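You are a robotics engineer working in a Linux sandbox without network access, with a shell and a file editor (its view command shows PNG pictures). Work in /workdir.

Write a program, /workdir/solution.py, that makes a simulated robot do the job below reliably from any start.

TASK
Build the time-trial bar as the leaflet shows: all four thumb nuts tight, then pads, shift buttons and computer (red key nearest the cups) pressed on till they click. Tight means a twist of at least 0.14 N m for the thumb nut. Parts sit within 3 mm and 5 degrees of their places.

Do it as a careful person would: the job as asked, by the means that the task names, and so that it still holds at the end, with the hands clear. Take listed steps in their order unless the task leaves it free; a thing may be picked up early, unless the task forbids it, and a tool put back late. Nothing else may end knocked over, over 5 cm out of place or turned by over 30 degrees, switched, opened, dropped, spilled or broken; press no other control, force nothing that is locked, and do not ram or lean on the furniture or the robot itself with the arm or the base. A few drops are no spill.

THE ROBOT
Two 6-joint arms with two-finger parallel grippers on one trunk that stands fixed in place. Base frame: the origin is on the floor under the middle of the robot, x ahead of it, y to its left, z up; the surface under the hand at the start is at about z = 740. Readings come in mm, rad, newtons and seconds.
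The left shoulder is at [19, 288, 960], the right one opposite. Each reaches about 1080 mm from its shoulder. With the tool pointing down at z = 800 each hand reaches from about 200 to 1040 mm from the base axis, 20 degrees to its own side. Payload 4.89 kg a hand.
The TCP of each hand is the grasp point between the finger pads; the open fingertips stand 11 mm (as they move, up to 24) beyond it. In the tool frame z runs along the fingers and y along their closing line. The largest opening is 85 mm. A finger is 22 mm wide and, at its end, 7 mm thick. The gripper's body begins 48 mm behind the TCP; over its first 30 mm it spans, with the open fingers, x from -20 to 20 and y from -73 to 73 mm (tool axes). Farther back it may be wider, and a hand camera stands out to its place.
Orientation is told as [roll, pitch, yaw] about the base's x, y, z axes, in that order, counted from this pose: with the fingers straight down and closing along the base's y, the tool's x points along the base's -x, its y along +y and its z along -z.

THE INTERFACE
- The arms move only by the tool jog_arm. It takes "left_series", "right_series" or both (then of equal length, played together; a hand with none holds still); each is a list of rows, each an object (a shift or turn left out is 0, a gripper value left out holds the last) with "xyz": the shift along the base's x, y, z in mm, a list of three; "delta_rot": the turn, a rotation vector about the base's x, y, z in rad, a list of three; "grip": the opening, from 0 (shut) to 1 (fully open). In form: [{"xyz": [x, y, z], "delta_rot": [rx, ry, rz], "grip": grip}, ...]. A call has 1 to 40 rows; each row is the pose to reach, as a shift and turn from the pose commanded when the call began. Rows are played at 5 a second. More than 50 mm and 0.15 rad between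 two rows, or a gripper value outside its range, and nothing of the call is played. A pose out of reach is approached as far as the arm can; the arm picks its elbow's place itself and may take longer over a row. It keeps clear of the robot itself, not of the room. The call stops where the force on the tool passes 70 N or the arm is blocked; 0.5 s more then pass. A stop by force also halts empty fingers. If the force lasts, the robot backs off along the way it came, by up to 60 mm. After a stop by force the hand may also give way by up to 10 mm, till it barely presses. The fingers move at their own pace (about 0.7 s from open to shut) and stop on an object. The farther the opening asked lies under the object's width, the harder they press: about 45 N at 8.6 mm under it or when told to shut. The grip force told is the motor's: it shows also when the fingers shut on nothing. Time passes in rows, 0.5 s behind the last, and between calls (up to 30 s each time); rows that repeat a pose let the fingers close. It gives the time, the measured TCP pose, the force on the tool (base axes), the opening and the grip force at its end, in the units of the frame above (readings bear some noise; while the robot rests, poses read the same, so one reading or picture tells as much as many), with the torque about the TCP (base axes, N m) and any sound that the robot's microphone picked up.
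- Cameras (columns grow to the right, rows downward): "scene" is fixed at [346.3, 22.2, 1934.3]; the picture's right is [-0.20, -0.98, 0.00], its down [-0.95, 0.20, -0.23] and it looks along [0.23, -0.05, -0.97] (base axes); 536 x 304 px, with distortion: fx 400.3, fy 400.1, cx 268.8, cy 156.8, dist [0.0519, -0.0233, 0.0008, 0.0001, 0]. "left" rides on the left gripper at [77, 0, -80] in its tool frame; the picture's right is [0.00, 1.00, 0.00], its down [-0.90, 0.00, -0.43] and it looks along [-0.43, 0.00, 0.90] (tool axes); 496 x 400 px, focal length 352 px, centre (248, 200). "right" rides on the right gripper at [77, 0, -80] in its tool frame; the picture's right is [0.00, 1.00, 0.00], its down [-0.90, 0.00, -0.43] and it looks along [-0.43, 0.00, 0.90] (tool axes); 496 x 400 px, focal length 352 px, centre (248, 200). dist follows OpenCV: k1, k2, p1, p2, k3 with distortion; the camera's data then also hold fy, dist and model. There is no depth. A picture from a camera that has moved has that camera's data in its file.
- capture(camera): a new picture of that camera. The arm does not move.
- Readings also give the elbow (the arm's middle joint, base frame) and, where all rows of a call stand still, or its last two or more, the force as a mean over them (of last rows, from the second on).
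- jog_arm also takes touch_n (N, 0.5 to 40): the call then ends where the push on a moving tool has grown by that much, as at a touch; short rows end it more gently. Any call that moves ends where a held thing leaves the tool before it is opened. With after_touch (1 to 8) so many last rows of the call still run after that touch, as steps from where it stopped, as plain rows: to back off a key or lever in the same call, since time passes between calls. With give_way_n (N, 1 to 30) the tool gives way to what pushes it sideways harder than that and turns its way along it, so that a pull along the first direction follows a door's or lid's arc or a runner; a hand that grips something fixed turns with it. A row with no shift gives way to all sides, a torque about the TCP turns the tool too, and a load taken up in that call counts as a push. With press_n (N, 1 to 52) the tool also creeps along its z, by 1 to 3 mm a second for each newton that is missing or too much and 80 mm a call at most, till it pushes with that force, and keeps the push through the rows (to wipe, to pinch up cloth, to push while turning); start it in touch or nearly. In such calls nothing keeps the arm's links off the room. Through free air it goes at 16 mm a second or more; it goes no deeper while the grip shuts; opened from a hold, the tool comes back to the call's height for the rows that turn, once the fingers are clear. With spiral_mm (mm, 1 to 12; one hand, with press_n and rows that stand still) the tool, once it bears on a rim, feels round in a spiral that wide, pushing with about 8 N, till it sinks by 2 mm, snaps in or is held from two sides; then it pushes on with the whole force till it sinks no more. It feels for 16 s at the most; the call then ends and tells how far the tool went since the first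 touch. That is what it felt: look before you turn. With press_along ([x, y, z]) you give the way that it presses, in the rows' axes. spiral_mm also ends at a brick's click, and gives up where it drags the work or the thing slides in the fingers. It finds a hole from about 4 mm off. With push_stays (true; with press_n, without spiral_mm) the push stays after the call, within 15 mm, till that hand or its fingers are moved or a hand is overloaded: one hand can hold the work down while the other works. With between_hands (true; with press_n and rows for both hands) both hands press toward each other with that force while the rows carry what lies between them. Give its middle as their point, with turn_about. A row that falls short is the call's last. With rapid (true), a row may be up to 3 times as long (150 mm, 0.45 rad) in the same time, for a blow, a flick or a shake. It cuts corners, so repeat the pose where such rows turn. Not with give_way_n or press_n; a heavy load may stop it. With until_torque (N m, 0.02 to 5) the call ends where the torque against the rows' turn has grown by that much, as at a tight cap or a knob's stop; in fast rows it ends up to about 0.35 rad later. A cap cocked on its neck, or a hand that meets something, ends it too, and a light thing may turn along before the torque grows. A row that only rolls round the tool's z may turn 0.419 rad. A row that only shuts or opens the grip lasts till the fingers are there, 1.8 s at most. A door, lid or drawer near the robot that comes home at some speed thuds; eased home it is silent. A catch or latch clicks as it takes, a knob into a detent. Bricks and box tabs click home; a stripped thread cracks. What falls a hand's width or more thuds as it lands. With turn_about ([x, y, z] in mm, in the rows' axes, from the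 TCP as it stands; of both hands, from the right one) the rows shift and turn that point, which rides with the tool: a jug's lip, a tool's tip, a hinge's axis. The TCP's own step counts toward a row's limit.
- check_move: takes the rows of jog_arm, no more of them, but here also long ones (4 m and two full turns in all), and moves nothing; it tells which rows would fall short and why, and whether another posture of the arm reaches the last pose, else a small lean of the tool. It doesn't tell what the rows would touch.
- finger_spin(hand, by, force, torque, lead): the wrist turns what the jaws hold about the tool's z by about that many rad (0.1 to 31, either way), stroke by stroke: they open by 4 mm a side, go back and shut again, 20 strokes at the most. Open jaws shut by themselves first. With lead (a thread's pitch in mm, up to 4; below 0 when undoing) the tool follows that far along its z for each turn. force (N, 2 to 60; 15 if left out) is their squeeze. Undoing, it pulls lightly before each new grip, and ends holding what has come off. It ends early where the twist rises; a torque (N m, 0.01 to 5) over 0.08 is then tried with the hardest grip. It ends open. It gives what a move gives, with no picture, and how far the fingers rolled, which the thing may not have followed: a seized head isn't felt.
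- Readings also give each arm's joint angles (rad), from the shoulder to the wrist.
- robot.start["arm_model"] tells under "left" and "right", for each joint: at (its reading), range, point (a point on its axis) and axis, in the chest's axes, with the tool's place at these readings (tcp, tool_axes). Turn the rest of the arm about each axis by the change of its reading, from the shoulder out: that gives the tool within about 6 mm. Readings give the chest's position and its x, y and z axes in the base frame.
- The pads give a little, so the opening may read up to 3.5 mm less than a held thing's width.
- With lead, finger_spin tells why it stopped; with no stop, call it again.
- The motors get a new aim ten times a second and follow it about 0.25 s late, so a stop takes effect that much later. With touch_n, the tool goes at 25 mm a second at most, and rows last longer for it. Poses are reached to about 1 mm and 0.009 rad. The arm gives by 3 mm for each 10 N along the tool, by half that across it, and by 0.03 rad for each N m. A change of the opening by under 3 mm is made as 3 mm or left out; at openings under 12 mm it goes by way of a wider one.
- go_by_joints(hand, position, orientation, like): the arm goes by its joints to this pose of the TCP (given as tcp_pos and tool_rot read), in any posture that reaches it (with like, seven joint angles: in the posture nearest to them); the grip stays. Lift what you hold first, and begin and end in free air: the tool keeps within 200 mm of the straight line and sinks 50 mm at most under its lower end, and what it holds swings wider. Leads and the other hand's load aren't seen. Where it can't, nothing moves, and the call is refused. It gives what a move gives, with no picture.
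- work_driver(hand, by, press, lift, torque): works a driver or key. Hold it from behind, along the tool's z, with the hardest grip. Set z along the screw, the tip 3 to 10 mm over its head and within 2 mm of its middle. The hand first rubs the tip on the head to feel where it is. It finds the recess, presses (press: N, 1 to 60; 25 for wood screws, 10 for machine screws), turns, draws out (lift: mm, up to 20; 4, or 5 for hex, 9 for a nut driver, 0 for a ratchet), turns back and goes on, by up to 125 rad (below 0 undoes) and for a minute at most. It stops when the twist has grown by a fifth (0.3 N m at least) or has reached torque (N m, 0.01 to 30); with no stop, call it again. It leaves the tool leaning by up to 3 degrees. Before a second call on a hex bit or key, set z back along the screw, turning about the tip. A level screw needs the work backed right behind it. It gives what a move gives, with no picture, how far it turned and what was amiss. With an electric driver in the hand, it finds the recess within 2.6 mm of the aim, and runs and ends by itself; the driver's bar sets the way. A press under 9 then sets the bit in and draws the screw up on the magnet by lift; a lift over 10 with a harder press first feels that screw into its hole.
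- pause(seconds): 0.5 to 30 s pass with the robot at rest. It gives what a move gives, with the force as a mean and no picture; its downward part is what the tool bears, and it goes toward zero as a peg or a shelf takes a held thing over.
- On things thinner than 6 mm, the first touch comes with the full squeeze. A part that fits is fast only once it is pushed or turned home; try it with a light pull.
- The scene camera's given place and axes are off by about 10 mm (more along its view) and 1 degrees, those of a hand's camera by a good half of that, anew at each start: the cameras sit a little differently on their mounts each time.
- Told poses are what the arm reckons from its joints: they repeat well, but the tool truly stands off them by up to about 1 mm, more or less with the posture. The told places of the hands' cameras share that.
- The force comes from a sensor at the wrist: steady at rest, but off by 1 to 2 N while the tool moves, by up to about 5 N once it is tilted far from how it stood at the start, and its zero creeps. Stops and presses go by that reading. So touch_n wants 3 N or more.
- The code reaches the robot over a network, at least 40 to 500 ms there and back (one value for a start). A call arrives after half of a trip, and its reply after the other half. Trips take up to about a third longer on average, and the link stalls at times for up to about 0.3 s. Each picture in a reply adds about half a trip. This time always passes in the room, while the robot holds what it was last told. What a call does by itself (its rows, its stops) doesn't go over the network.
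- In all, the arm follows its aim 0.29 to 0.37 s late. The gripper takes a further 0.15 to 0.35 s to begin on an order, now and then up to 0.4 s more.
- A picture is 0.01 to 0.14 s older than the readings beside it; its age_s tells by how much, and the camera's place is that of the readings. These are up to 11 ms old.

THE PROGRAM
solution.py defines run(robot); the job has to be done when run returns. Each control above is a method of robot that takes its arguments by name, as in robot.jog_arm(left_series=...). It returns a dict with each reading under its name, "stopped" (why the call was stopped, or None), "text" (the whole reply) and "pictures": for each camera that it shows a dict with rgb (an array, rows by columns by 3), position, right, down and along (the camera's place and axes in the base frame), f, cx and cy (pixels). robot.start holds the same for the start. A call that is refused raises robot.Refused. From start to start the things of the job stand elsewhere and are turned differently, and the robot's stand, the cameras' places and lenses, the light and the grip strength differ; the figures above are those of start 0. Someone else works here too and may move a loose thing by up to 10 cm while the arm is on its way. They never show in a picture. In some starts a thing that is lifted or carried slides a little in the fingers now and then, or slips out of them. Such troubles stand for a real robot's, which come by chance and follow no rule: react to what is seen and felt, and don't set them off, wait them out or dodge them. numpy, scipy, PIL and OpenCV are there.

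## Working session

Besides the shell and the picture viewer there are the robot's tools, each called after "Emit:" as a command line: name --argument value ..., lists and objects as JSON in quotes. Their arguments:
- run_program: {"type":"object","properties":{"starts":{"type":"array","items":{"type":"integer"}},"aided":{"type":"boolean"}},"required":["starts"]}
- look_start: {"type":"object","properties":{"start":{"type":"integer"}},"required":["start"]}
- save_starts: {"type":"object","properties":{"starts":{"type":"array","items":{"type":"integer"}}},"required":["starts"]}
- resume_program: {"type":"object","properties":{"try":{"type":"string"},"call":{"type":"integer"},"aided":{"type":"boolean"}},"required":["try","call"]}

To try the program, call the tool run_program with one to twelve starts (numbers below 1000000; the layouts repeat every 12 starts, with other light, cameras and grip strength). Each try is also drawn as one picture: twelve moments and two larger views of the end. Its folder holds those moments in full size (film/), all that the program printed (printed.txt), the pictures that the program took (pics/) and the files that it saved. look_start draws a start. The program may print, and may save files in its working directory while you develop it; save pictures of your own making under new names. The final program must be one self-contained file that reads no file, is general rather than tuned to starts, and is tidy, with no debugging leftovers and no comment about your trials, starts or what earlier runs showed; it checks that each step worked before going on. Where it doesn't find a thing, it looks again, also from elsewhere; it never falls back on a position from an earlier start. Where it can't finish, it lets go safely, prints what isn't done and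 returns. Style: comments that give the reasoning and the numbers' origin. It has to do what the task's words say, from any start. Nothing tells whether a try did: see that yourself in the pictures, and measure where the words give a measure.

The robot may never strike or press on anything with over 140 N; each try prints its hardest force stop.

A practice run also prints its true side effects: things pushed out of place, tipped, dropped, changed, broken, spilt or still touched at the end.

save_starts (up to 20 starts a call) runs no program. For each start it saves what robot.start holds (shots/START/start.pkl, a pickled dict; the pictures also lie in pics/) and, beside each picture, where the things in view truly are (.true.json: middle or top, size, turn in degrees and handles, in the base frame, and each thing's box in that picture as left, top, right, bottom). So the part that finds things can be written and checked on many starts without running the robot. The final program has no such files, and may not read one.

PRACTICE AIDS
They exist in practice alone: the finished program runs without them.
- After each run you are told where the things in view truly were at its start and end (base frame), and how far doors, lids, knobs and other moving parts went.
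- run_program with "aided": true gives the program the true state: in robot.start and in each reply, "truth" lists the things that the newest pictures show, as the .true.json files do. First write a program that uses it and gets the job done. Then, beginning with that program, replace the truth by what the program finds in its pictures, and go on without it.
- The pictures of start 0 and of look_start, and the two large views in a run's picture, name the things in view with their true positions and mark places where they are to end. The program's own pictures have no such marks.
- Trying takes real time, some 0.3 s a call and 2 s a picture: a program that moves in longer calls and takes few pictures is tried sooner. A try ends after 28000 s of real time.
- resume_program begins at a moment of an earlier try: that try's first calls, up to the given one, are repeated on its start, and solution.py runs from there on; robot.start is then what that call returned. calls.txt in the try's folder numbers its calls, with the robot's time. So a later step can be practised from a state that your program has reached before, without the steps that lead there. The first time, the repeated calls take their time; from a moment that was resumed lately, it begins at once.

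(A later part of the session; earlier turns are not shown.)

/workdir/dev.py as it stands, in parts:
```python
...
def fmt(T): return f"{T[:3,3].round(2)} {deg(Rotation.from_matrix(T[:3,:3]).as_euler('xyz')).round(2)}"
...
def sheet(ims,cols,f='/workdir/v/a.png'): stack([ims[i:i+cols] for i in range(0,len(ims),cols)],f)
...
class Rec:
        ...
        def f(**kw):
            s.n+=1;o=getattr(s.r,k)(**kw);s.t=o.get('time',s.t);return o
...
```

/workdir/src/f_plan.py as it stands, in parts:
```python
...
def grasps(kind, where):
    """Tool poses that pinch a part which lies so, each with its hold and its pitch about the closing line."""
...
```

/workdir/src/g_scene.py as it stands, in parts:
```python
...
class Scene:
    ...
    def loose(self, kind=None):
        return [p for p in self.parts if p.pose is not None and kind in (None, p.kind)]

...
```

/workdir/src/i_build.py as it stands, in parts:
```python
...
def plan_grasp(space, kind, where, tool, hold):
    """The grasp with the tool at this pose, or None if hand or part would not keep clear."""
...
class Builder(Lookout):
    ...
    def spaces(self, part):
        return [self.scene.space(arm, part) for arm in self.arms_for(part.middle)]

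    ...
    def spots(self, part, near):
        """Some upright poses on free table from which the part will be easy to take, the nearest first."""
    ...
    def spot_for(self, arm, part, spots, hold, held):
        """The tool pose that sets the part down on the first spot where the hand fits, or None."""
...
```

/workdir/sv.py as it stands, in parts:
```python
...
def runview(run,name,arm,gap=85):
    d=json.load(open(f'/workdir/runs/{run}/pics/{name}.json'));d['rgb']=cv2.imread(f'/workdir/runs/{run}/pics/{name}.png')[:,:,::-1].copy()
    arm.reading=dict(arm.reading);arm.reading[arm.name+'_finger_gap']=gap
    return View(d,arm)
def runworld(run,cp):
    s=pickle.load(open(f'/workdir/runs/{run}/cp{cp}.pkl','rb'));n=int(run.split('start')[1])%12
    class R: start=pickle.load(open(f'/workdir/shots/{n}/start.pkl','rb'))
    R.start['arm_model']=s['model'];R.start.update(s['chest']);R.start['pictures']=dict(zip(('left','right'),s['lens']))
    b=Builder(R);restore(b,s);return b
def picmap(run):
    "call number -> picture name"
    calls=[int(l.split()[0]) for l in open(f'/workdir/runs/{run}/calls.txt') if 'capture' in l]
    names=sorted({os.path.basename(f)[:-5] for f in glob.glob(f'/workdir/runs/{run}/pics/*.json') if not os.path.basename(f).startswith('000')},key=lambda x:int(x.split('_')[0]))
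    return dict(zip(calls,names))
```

```bash
cd /workdir && for s in 13 16; do grep -E "STEP|seated|let go" runs/019_start$s/log.txt | cut -c1-110 | sed 's/\[[0-9]* [0-9]*s\]//' | paste -s | sed 's/STEP/\n/g' | tr -s ' \t' ' '; done
```

```text
 
 red riser [ 0. 55. 80.] let go [-0.04 0.38 -0.17] [0. 0.26 0.17] seated 0.98 [-0.4 -0.15 0.45] [0.14 0.28 0.2 ] 
 red riser [ 0. -55. 80.] let go [ 0.31 0.16 -0.13] [-0.24 -0.15 0.17] seated 0.91 [ 0.36 -0.22 -0.11] [-0.2 0.08 0.3 ] 
 silver riser [ 0. 55. 100.] let go [-0.2 0.47 0.02] [ 0.22 -0.04 -0.02] seated 0.98 [ 0.02 -0.16 0.57] [0.13 0.67 0.03] 
 silver riser [ 0. -55. 100.] let go [-0.04 0.01 -0.49] [0.03 0.25 0.02] seated 0.97 [-0.28 0.08 0.17] [-0.14 0.35 0.06] 
 bridge [ 0. 0. 110.] let go [-0.23 -0.03 -0.34] [-0.08 0.14 -0.27] seated 0.94 [-0.26 -0.04 0.17] [0.05 0.7 0.11] 
 extension [ 0. 55. 118.] let go [-0.5 -0.8 0.82] [-0.07 0.29 0.04] seated 0.93 [-0.77 -0.42 4.33] [ 0.14 2.15 -0.14] 
 extension [ 0. -55. 118.] let go [0.15 0.01 1.42] [-0.13 0.2 -0.32] seated 0.92 [-0.62 0.04 2.67] [-0.12 2.39 -0.31] 
 cup [ 0. 55. 130.] let go [-0.3 0.84 -1.23] [-0.16 0.03 0.05] seated 0.98 [ 0.33 0.97 -0.47] [ 0.53 -0.42 -0.06] 
 cup [ 0. -55. 130.] let go [-0.16 -0.81 -1.22] [-0.07 -0.2 0.07] seated 0.97 [-0.71 -0.2 0.17] [-0.02 -0.08 0.09] 
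 thumb nut [-22. 55. 134.] seated 1.00 [ 0.14 -0.75 -1.45] [ 0.28 0.08 -0. ] 
 thumb nut [-22. -55. 134.] seated 1.00 [ 0.87 0.13 -1.93] [-0.44 0.89 0.01] 
 thumb nut [ 22. 55. 134.] seated 1.00 [ 0.21 -0.95 -1.7 ] [ 0.32 -0.1 0.11] 
 thumb nut [ 22. -55. 134.] seated 1.00 [ 0.19 0.11 -1.08] [-0.29 0.24 0.04] 
 pad [ 0. 55. 134.] let go [ 0.71 0.57 -1.1 ] [-0.24 -0.62 -0.2 ] seated 0.45 [-2.71 0.59 3.77] [-0.36 -4.34 -0.22] 
 pad [ 0. -55. 134.] let go [ 0.08 -0.48 0.43] [ 0.02 -0.17 -0.33] seated 0.45 [-2.26 0.48 2.51] [ 0.16 -3.19 -0.27] 
 shift button [172. 55. 197.] let go [-0.84 1.31 1.6 ] [ 0.22 0.14 -0.23] seated 0.96 [-1.34 -0.88 1.48] [-0.1 -0.13 -0.13] 
 shift button [172. -55. 197.] let go [-0.26 -0.97 1.21] [-0.28 0.12 -0.07] seated 0.94 [-0.61 -0.78 2.77] [-0.18 0.13 0. ] 
 computer [ 92. 0. 118.] let go [ 0.39 -0.45 0.27] [-0.11 -0.03 0.03] seated 1.00 [0.57 0.06 0.24] [-0.08 0.13 -0.01]
 
 red riser [ 0. 55. 80.] let go [ 0.53 -0.08 0.18] [0.03 0.1 0.29] seated 0.99 [ 0.1 -0.39 0.86] [-0.2 0.52 0.33] 
 red riser [ 0. -55. 80.] let go [ 0.1 -0.56 0.12] [-0.18 0.05 0.07] seated 0.99 [-0.24 -0.17 0.03] [-0.21 0.28 0.08] 
 silver riser [ 0. 55. 100.] let go [ 0.1 -0.23 0.14] [-0.08 0.22 0.1 ] seated 0.96 [ 0.01 -0.27 0.31] [-0.02 0.38 0.05] 
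 silver riser [ 0. -55. 100.] let go [-0.08 -0.27 -0.06] [-0.19 0.08 0.1 ] seated 1.00 [ 0.06 -0.07 -0.26] [-0.13 0.51 0.1 ] 
 bridge [ 0. 0. 110.] let go [ 0.66 -0.31 0.09] [-0.07 0.19 -0.05] seated 0.91 [ 0.52 -0.39 -0.14] [-0.15 0.56 0. ] 
 extension [ 0. 55. 118.] let go [-0.04 0.08 0.24] [0.01 0.5 0.18] seated 0.93 [-1.02 0.18 4.39] [-0.81 3.45 0.26] 
 extension [ 0. -55. 118.] let go [ 0.01 -0.27 0.81] [ 0.1 0.25 -0.1 ] seated 0.97 [-0.74 -0.25 3.19] [-0.08 1.72 -0.04] 
 cup [ 0. 55. 130.] let go [ 0.08 -0.18 -1.14] [ 0.11 -0.06 0.07] seated 0.88 [ 0.06 -0.62 -0.77] [-0.4 -0.33 0.16] 
 cup [ 0. -55. 130.] let go [ 0.06 -0.56 -1.16] [ 0.02 -0.13 0.02] seated 0.99 [ 0.03 -0.38 -0.16] [ 0.04 -0.16 -0.02] 
 thumb nut [-22. 55. 134.] seated 1.00 [-0.49 -1.03 -1.89] [ 0.55 -0.18 0. ] 
 thumb nut [-22. -55. 134.] seated 1.00 [ 0.3 -0.11 -1.69] [-0.35 0.39 -0.01] 
 thumb nut [ 22. 55. 134.] seated 1.00 [-0.43 -0.75 -1.65] [ 0.3 -0.12 -0.02] 
 thumb nut [ 22. -55. 134.] seated 1.00 [-1.09 -0.93 -2.58] [ 0.71 -0.27 -0.07] 
 pad [ 0. 55. 134.] let go [-0.3 0.63 0.2 ] [0.08 0.45 0. ] seated 0.72 [-0.11 -0.47 0.54] [0.11 0.89 0.17] 
 pad [ 0. -55. 134.] let go [ 0.67 0.49 -0.13] [ 0.14 -0.57 0.23] seated 0.61 [-1.8 -0.09 1.61] [-0.63 -0.45 -0.16] 
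 shift button [172. 55. 197.] let go [0.11 0.37 0.34] [ 0.33 -0.17 -0.27] seated 0.93 [-0.01 0.54 0.48] [ 0.1 -0.44 0.16] 
 shift button [172. -55. 197.] let go [-0.56 0.24 1.4 ] [ 0.13 0.06 -0.1 ] seated 0.88 [-0.46 -0.18 0.91] [-0.17 -0.15 0.07] 
 computer [ 92. 0. 118.] let go [0.59 0.2 1.17] [ 0.06 0.14 -0.15] seated 0.91 [ 0.15 -0.11 1.2 ] [ 0. 0.05 -0.12]
```

```bash
cd /workdir && grep -n -E "STEP pad|STEP shift" runs/019_start1[36]/log.txt | cut -c1-90; ls runs/019_start13/k0[34]*.jpg | xargs -n1 basename | tail -32 | paste -s; cat > t38.py <<'E'
from sv import *
d='runs/019_start13/'
fs=[f for f in sorted(glob.glob(d+'k0*.jpg')) if 378<=int(f.split('/k')[1][:4])<=400]
print(fs)
sheet([cv2.imread(f) for f in fs[:1]+fs[-3:]],2)
E
python t38.py
```

```text
runs/019_start13/log.txt:215:[376 1321s] STEP pad [  0.  55. 134.]
runs/019_start13/log.txt:230:[402 1368s] STEP pad [  0. -55. 134.]
runs/019_start13/log.txt:267:[457 1473s] STEP shift button [172.  55. 197.]
runs/019_start13/log.txt:288:[491 1539s] STEP shift button [172. -55. 197.]
runs/019_start16/log.txt:205:[331 1304s] STEP pad [  0.  55. 134.]
runs/019_start16/log.txt:222:[358 1353s] STEP pad [  0. -55. 134.]
runs/019_start16/log.txt:240:[386 1409s] STEP shift button [172.  55. 197.]
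runs/019_start16/log.txt:255:[409 1448s] STEP shift button [172. -55. 197.]
k0339_inspect.jpg	k0349_inspect.jpg	k0356_lineup.jpg	k0358_lineup.jpg	k0364_lineup.jpg	k0369_lineup.jpg	k0376_seated.jpg	k0379_inspect.jpg	k0386_lineup.jpg	k0390_lineup.jpg	k0402_seated.jpg	k0405_inspect.jpg	k0407_inspect.jpg	k0414_lineup.jpg	k0417_lineup.jpg	k0417_slid.jpg	k0425_inspect.jpg	k0427_inspect.jpg	k0429_inspect.jpg	k0431_inspect.jpg	k0438_lineup.jpg	k0443_lineup.jpg	k0445_lineup.jpg	k0445_slid.jpg	k0457_seated.jpg	k0460_inspect.jpg	k0468_inspect.jpg	k0471_inspect.jpg	k0478_lineup.jpg	k0480_lineup.jpg	k0491_seated.jpg	k0494_inspect.jpg
['runs/019_start13/k0379_inspect.jpg', 'runs/019_start13/k0386_lineup.jpg', 'runs/019_start13/k0390_lineup.jpg']
```

View /workdir/v/a.png

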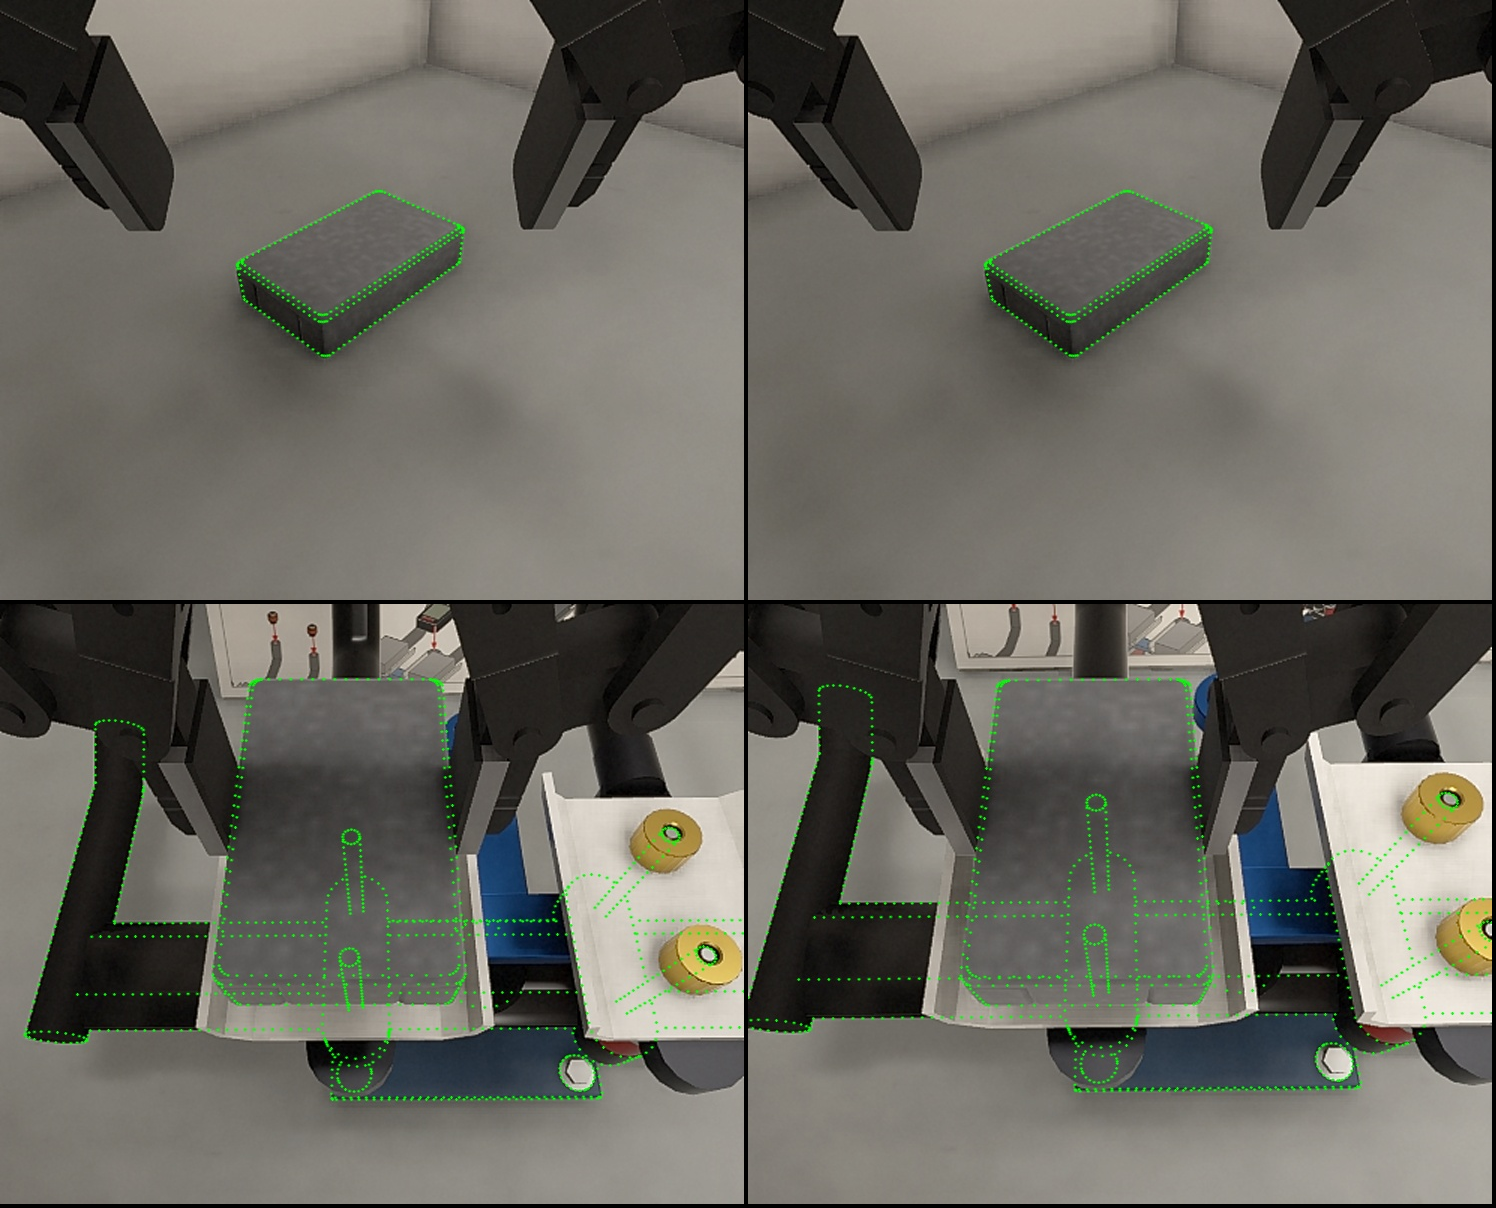

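```bash
cd /workdir && cat > t38.py <<'E'
from sv import *
ims=[]
for run,cp,calls in (('019_start13',376,(379,390,402)),('019_start13',402,(405,407,425,429)),('019_start16',331,(334,))):
    b=runworld(run,cp);pm=picmap(run)
    for c in calls:
        if c not in pm: print('no',c);continue
        n=pm[c];arm=b.arms[n.endswith('right')];v=runview(run,n,arm)
        im=(255*(v.rgb[::-1,::-1,::-1]/255.)**.55).astype(np.uint8);ims.append(cv2.resize(im[60:360,90:400],None,fx=1.6,fy=1.6,interpolation=cv2.INTER_CUBIC))
sheet(ims,4)
E
python t38.py
```

```text
no 334
```

View /workdir/v/a.png

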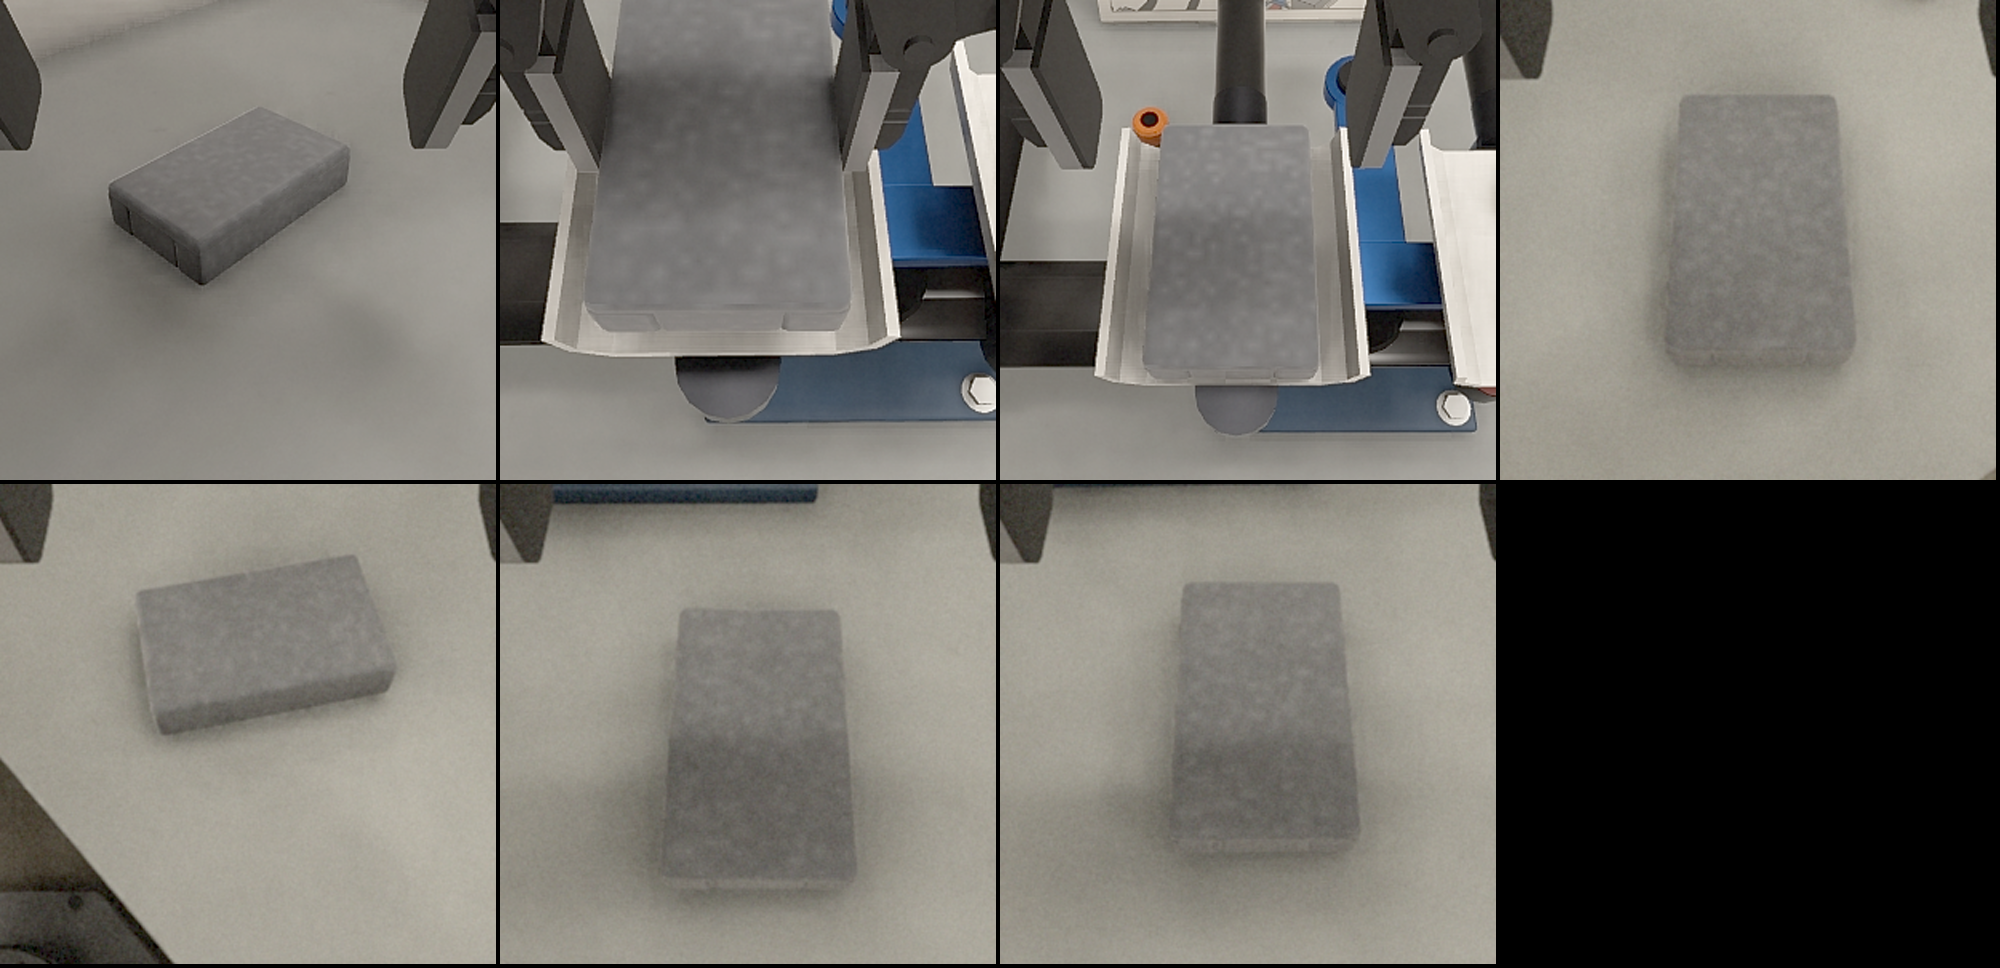

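```bash
cd /workdir && sed -n '/STEP computer/,$p' runs/019_start16/log.txt | cut -c1-170; grep -E "set aside|drag" runs/019_start16/log.txt | cut -c1-150 | head -20
```

```text
[436 1489s] STEP computer [ 92.   0. 118.]
[436 1489s] set aside computer [1014.63 -301.05  740.72] [   0.05    0.1  -124.28] 15 False
[436 1489s] drag computer [1014.63 -301.05  740.72] [   0.05    0.1  -124.28] right [1016.66 -301.06  788.26] [180.  20. 180.] [25.  0.  0.]
[438 1500s]   inspect computer 1.00 [0.18 0.08 0.1 ] [ 0.02  0.   -0.04]
[442 1511s]   dragged [1.55 0.25 2.59] [ 0.04 -0.17  0.11] [-3.  -1.1  6.6] None
[443 1513s] set aside computer [1039.59 -301.24  740.82] [   0.07    0.1  -124.31] 10 False
[443 1513s] drag computer [1039.59 -301.24  740.82] [   0.07    0.1  -124.31] right [1034.68 -301.25  787.98] [180.  35. 180.] [25.  0.  0.]
[445 1523s]   inspect computer 1.00 [-0.59  0.56 -0.02] [0.01 0.01 0.09]
[449 1534s]   dragged [ 2.19 -0.03  2.2 ] [ 0.13 -0.01 -0.14] [-3.  -0.4  6.5] None
[450 1536s] set aside computer [1065.39 -301.07  740.81] [   0.08    0.11 -124.22] 7 False
[450 1536s] drag computer [1065.39 -301.07  740.81] [   0.08    0.11 -124.22] right [1060.48 -301.08  787.97] [180.  35. 180.] [ 0. 25.  0.]
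[452 1545s]   inspect computer 1.00 [-0.04 -0.3   0.21] [0.01 0.01 0.02]
[456 1557s]   dragged [ 1.09 -1.57  2.37] [ 0.05 -0.29  0.23] [ 0.1 -2.6  6.7] None
[457 1559s] set aside computer [1065.17 -275.87  741.02] [   0.09    0.12 -124.2 ] 9 False
[457 1559s] drag computer [1065.17 -275.87  741.02] [   0.09    0.12 -124.2 ] right [1060.33 -276.73  788.18] [-180.   35. -170.] [12.5  21.65  0.  ]
[459 1570s]   inspect computer 1.00 [ 0.15 -0.84 -0.11] [0.01 0.01 0.31]
[463 1581s]   dragged [ 2.21 -1.57  2.22] [ 0.12 -0.52 -0.16] [-1.8 -3.4  8.6] None
[464 1584s] set aside computer [1076.89 -253.87  740.9 ] [   0.1     0.13 -123.89] 9 False
[464 1584s] drag computer [1076.89 -253.87  740.9 ] [   0.1     0.13 -123.89] right [1069.69 -259.9   786.82] [-180.   45. -140.] [ 0. 25.  0.]
[466 1595s]   inspect computer 0.99 [-0.5  -2.8   0.19] [-0.    0.05 -0.05]
[470 1607s]   dragged [ 3.04 -1.73  1.52] [ 0.38 -0.09 -0.08] [ 1.3 -2.5  6.7] None
[472 1611s] set aside computer [1074.84 -226.89  741.08] [   0.1     0.18 -123.94] 9 False
[472 1611s] drag computer [1074.84 -226.89  741.08] [   0.1     0.18 -123.94] right [1067.64 -232.93  787.  ] [-180.   45. -140.] [-25.   0.   0.]
[474 1620s]   inspect computer 0.99 [-0.81 -1.23 -0.12] [ 0.01 -0.    0.34]
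[478 1631s]   dragged [ 1.38 -1.38  2.7 ] [ 0.36 -0.61 -0.16] [ 3.3 -0.8  8.5] None
[480 1635s] set aside computer [1049.27 -225.54  740.96] [   0.11    0.18 -123.6 ] 17 True
[482 1642s]   inspect computer 1.00 [ 0.89 -1.58 -0.11] [-0.01  0.06 -0.16]
[482 1642s]   take computer right hold[15.0, 0.0, 11.0] tilt 36.06 room 7.56 1
[485 1650s]   gripped 46.00 44.6 [0.  0.3 0.6] [0.35 0.07 0.18] [ 0.18 -0.15  0.17]
[489 1661s]   set down [ 942.57 -259.6   740.56] [  0.19   0.27 179.98]
[492 1665s]   inspect computer 1.00 [0.46 0.15 0.72] [-0.01  0.06  0.14]
[492 1665s]   take computer right hold[0.0, 0.0, 11.0] tilt 0.06 room 7.56 1
[495 1672s]   gripped 46.00 44.3 [0.2 0.2 0.3] [ 0.14 -0.37 -0.06] [-0.11  0.23 -0.11]
[498 1682s]   held 0.96 [ 0.13  0.08 -0.21] [0.04 0.32 0.06]
[498 1682s]   line up [-0.14  0.12 41.07] [ 0.12  0.   -0.07] stand [ 0.37  0.07 -0.17] [-0.    0.05  0.04]
[500 1684s]   held 0.94 [ 0.08  0.07 -0.22] [-0.01  0.39  0.07]
[500 1684s]   line up [ 0.36 -0.42  0.25] [-0.08 -0.02  0.14] stand [ 0.12  0.28 -0.76] [ 0.01  0.07 -0.02]
[502 1685s]   held 0.93 [ 0.09  0.1  -0.23] [0.07 0.39 0.05]
[502 1685s]   line up [-0.15  0.38  0.4 ] [-0.1  -0.08  0.09] stand [ 0.55  0.12 -0.7 ] [0.02 0.07 0.02]
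[505 1688s]   held 0.94 [ 0.09  0.09 -0.23] [0.04 0.38 0.05]
[505 1688s]   line up [0.04 0.28 0.47] [-0.18  0.26 -0.16] stand [ 0.4   0.05 -0.81] [0.02 0.07 0.01]
[506 1690s]   lowered 2.17 [-0.8 -0.3  1.5] 
[507 1692s]   press 12 119.16 [-2.3 -1.6 11.3] 
[508 1694s]   press 20 118.96 [-4.1 -2.3 20.1] 
[509 1696s]   press 28 118.36 [-5.5 -2.9 27.3] snap
[514 1702s]   let go [0.59 0.2  1.17] [ 0.06  0.14 -0.15]
[516 1704s]   seated 0.91 [ 0.15 -0.11  1.2 ] [ 0.    0.05 -0.12]
[71 150s] set aside pad [ 772.66 -107.28  740.39] [-0.14 -0.11 78.54] 10 False
[71 150s] drag pad [ 772.66 -107.28  740.39] [-0.14 -0.11 78.54] right [ 772.63 -107.3   787.88] [-180.    0. -170.] [45.  0.  0.]
[77 171s]   dragged [0.27 0.9  1.77] [-0.06 -0.06 -0.08] [-2.7 -0.9  7.4] None
[146 315s] set aside shift button [760.4  -21.52 740.6 ] [ 0.03  0.01 -1.16] 3 True
[148 326s] set aside shift button [760.35 -20.9  741.02] [ 0.07  0.06 19.26] 3 True
[150 338s] set aside shift button [760.59 -21.23 740.94] [ 0.07  0.06 21.01] 3 True
[436 1489s] set aside computer [1014.63 -301.05  740.72] [   0.05    0.1  -124.28] 15 False
[436 1489s] drag computer [1014.63 -301.05  740.72] [   0.05    0.1  -124.28] right [1016.66 -301.06  788.26] [180.  20. 180.] [25.  0.  0.]
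[442 1511s]   dragged [1.55 0.25 2.59] [ 0.04 -0.17  0.11] [-3.  -1.1  6.6] None
[443 1513s] set aside computer [1039.59 -301.24  740.82] [   0.07    0.1  -124.31] 10 False
[443 1513s] drag computer [1039.59 -301.24  740.82] [   0.07    0.1  -124.31] right [1034.68 -301.25  787.98] [180.  35. 180.] [25.  0.  0.]
[449 1534s]   dragged [ 2.19 -0.03  2.2 ] [ 0.13 -0.01 -0.14] [-3.  -0.4  6.5] None
[450 1536s] set aside computer [1065.39 -301.07  740.81] [   0.08    0.11 -124.22] 7 False
[450 1536s] drag computer [1065.39 -301.07  740.81] [   0.08    0.11 -124.22] right [1060.48 -301.08  787.97] [180.  35. 180.] [ 0. 25.  0.]
[456 1557s]   dragged [ 1.09 -1.57  2.37] [ 0.05 -0.29  0.23] [ 0.1 -2.6  6.7] None
[457 1559s] set aside computer [1065.17 -275.87  741.02] [   0.09    0.12 -124.2 ] 9 False
[457 1559s] drag computer [1065.17 -275.87  741.02] [   0.09    0.12 -124.2 ] right [1060.33 -276.73  788.18] [-180.   35. -170.] [12.5  21.65  0.  ]
[463 1581s]   dragged [ 2.21 -1.57  2.22] [ 0.12 -0.52 -0.16] [-1.8 -3.4  8.6] None
[464 1584s] set aside computer [1076.89 -253.87  740.9 ] [   0.1     0.13 -123.89] 9 False
[464 1584s] drag computer [1076.89 -253.87  740.9 ] [   0.1     0.13 -123.89] right [1069.69 -259.9   786.82] [-180.   45. -140.] [ 0. 25.  0.]
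```

```bash
cd /workdir && cat > t39.py <<'E'
from sv import *
b=runworld('019_start16',436);sc=b.scene;p=sc.loose()[0];print(fmt(p.pose),fmt(b.arms[0].stand),[fmt(T) for _,T in sc.leaflets])
t=time.time();sp=b.spots(p,p.middle);print(time.time()-t)
for s in sp: print(fmt(s))
n=0
for space in b.spaces(p):
  for tool,hold,pitch in grasps(p.kind,p.pose):
    g=plan_grasp(space,p.kind,p.pose,tool,hold)
    if g: print(space.arm.name,hold.centre,round(deg(pitch)),fmt(tool),b.spot_for(space.arm,p,sp,hold,g.held) is not None)
E
python t39.py
```

```text
[1014.63 -301.05  740.72] [   0.05    0.1  -124.28] [699.98  13.21 739.97] [-0.02 -0.11 -0.03] ['[942.07  20.11 742.24] [-0.03 -0.1   0.95]', '[ 939.47 -665.4   742.1 ] [ 0.33 -0.2   0.2 ]']
6.347977876663208
[1002.5 -290.   740. ] [0. 0. 0.]
[1002.5 -290.   740. ] [ 0.  0. 45.]
[1002.5 -320.   740. ] [0. 0. 0.]
[1002.5 -320.   740. ] [ 0.  0. 45.]
[ 972.5 -290.   740. ] [0. 0. 0.]
[ 972.5 -290.   740. ] [ 0.  0. 45.]
[ 972.5 -290.   740. ] [  0.   0. -45.]
[ 972.5 -320.   740. ] [0. 0. 0.]
[ 972.5 -320.   740. ] [ 0.  0. 45.]
[ 972.5 -320.   740. ] [  0.   0. -45.]
[1002.5 -350.   740. ] [0. 0. 0.]
[1002.5 -350.   740. ] [ 0.  0. 45.]
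[1002.5 -350.   740. ] [  0.   0. -45.]
[ 972.5 -260.   740. ] [0. 0. 0.]
[ 972.5 -260.   740. ] [ 0.  0. 45.]
right (0, 0.0, 11) 24 [1013.2  -303.11  768.97] [179.95 -24.    55.74] False
right (0, 0.0, 11) 36 [1012.17 -304.62  769.32] [179.94 -36.    55.76] False
right (0, 0.0, 11) 48 [1010.22 -307.49  768.15] [179.93 -48.    55.77] False
right (0, 0.0, 11) 24 [1013.2  -303.11  768.97] [-179.95   24.   -124.26] False
right (0, 0.0, 11) 36 [1012.17 -304.62  769.32] [-179.94   36.   -124.24] False
right (0, 0.0, 11) 48 [1010.22 -307.49  768.15] [-179.93   48.   -124.23] False
right (-15, 0.0, 11) 24 [1021.64 -290.72  769.  ] [179.95 -24.    55.74] False
right (-15, 0.0, 11) 36 [1020.62 -292.22  769.35] [179.94 -36.    55.76] False
right (-15, 0.0, 11) 48 [1018.66 -295.09  768.17] [179.93 -48.    55.77] False
right (-15, 0.0, 11) 24 [1021.64 -290.72  769.  ] [-179.95   24.   -124.26] False
right (-15, 0.0, 11) 36 [1020.62 -292.22  769.35] [-179.94   36.   -124.24] False
right (-15, 0.0, 11) 48 [1018.66 -295.09  768.17] [-179.93   48.   -124.23] False
right (15, 0.0, 11) 24 [1004.75 -315.51  768.95] [179.95 -24.    55.74] False
right (15, 0.0, 11) 36 [1003.72 -317.01  769.3 ] [179.94 -36.    55.76] False
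right (15, 0.0, 11) 48 [1001.77 -319.88  768.12] [179.93 -48.    55.77] False
right (15, 0.0, 11) 24 [1004.75 -315.51  768.95] [-179.95   24.   -124.26] False
right (15, 0.0, 11) 36 [1003.72 -317.01  769.3 ] [-179.94   36.   -124.24] False
right (15, 0.0, 11) 48 [1001.77 -319.88  768.12] [-179.93   48.   -124.23] False
```

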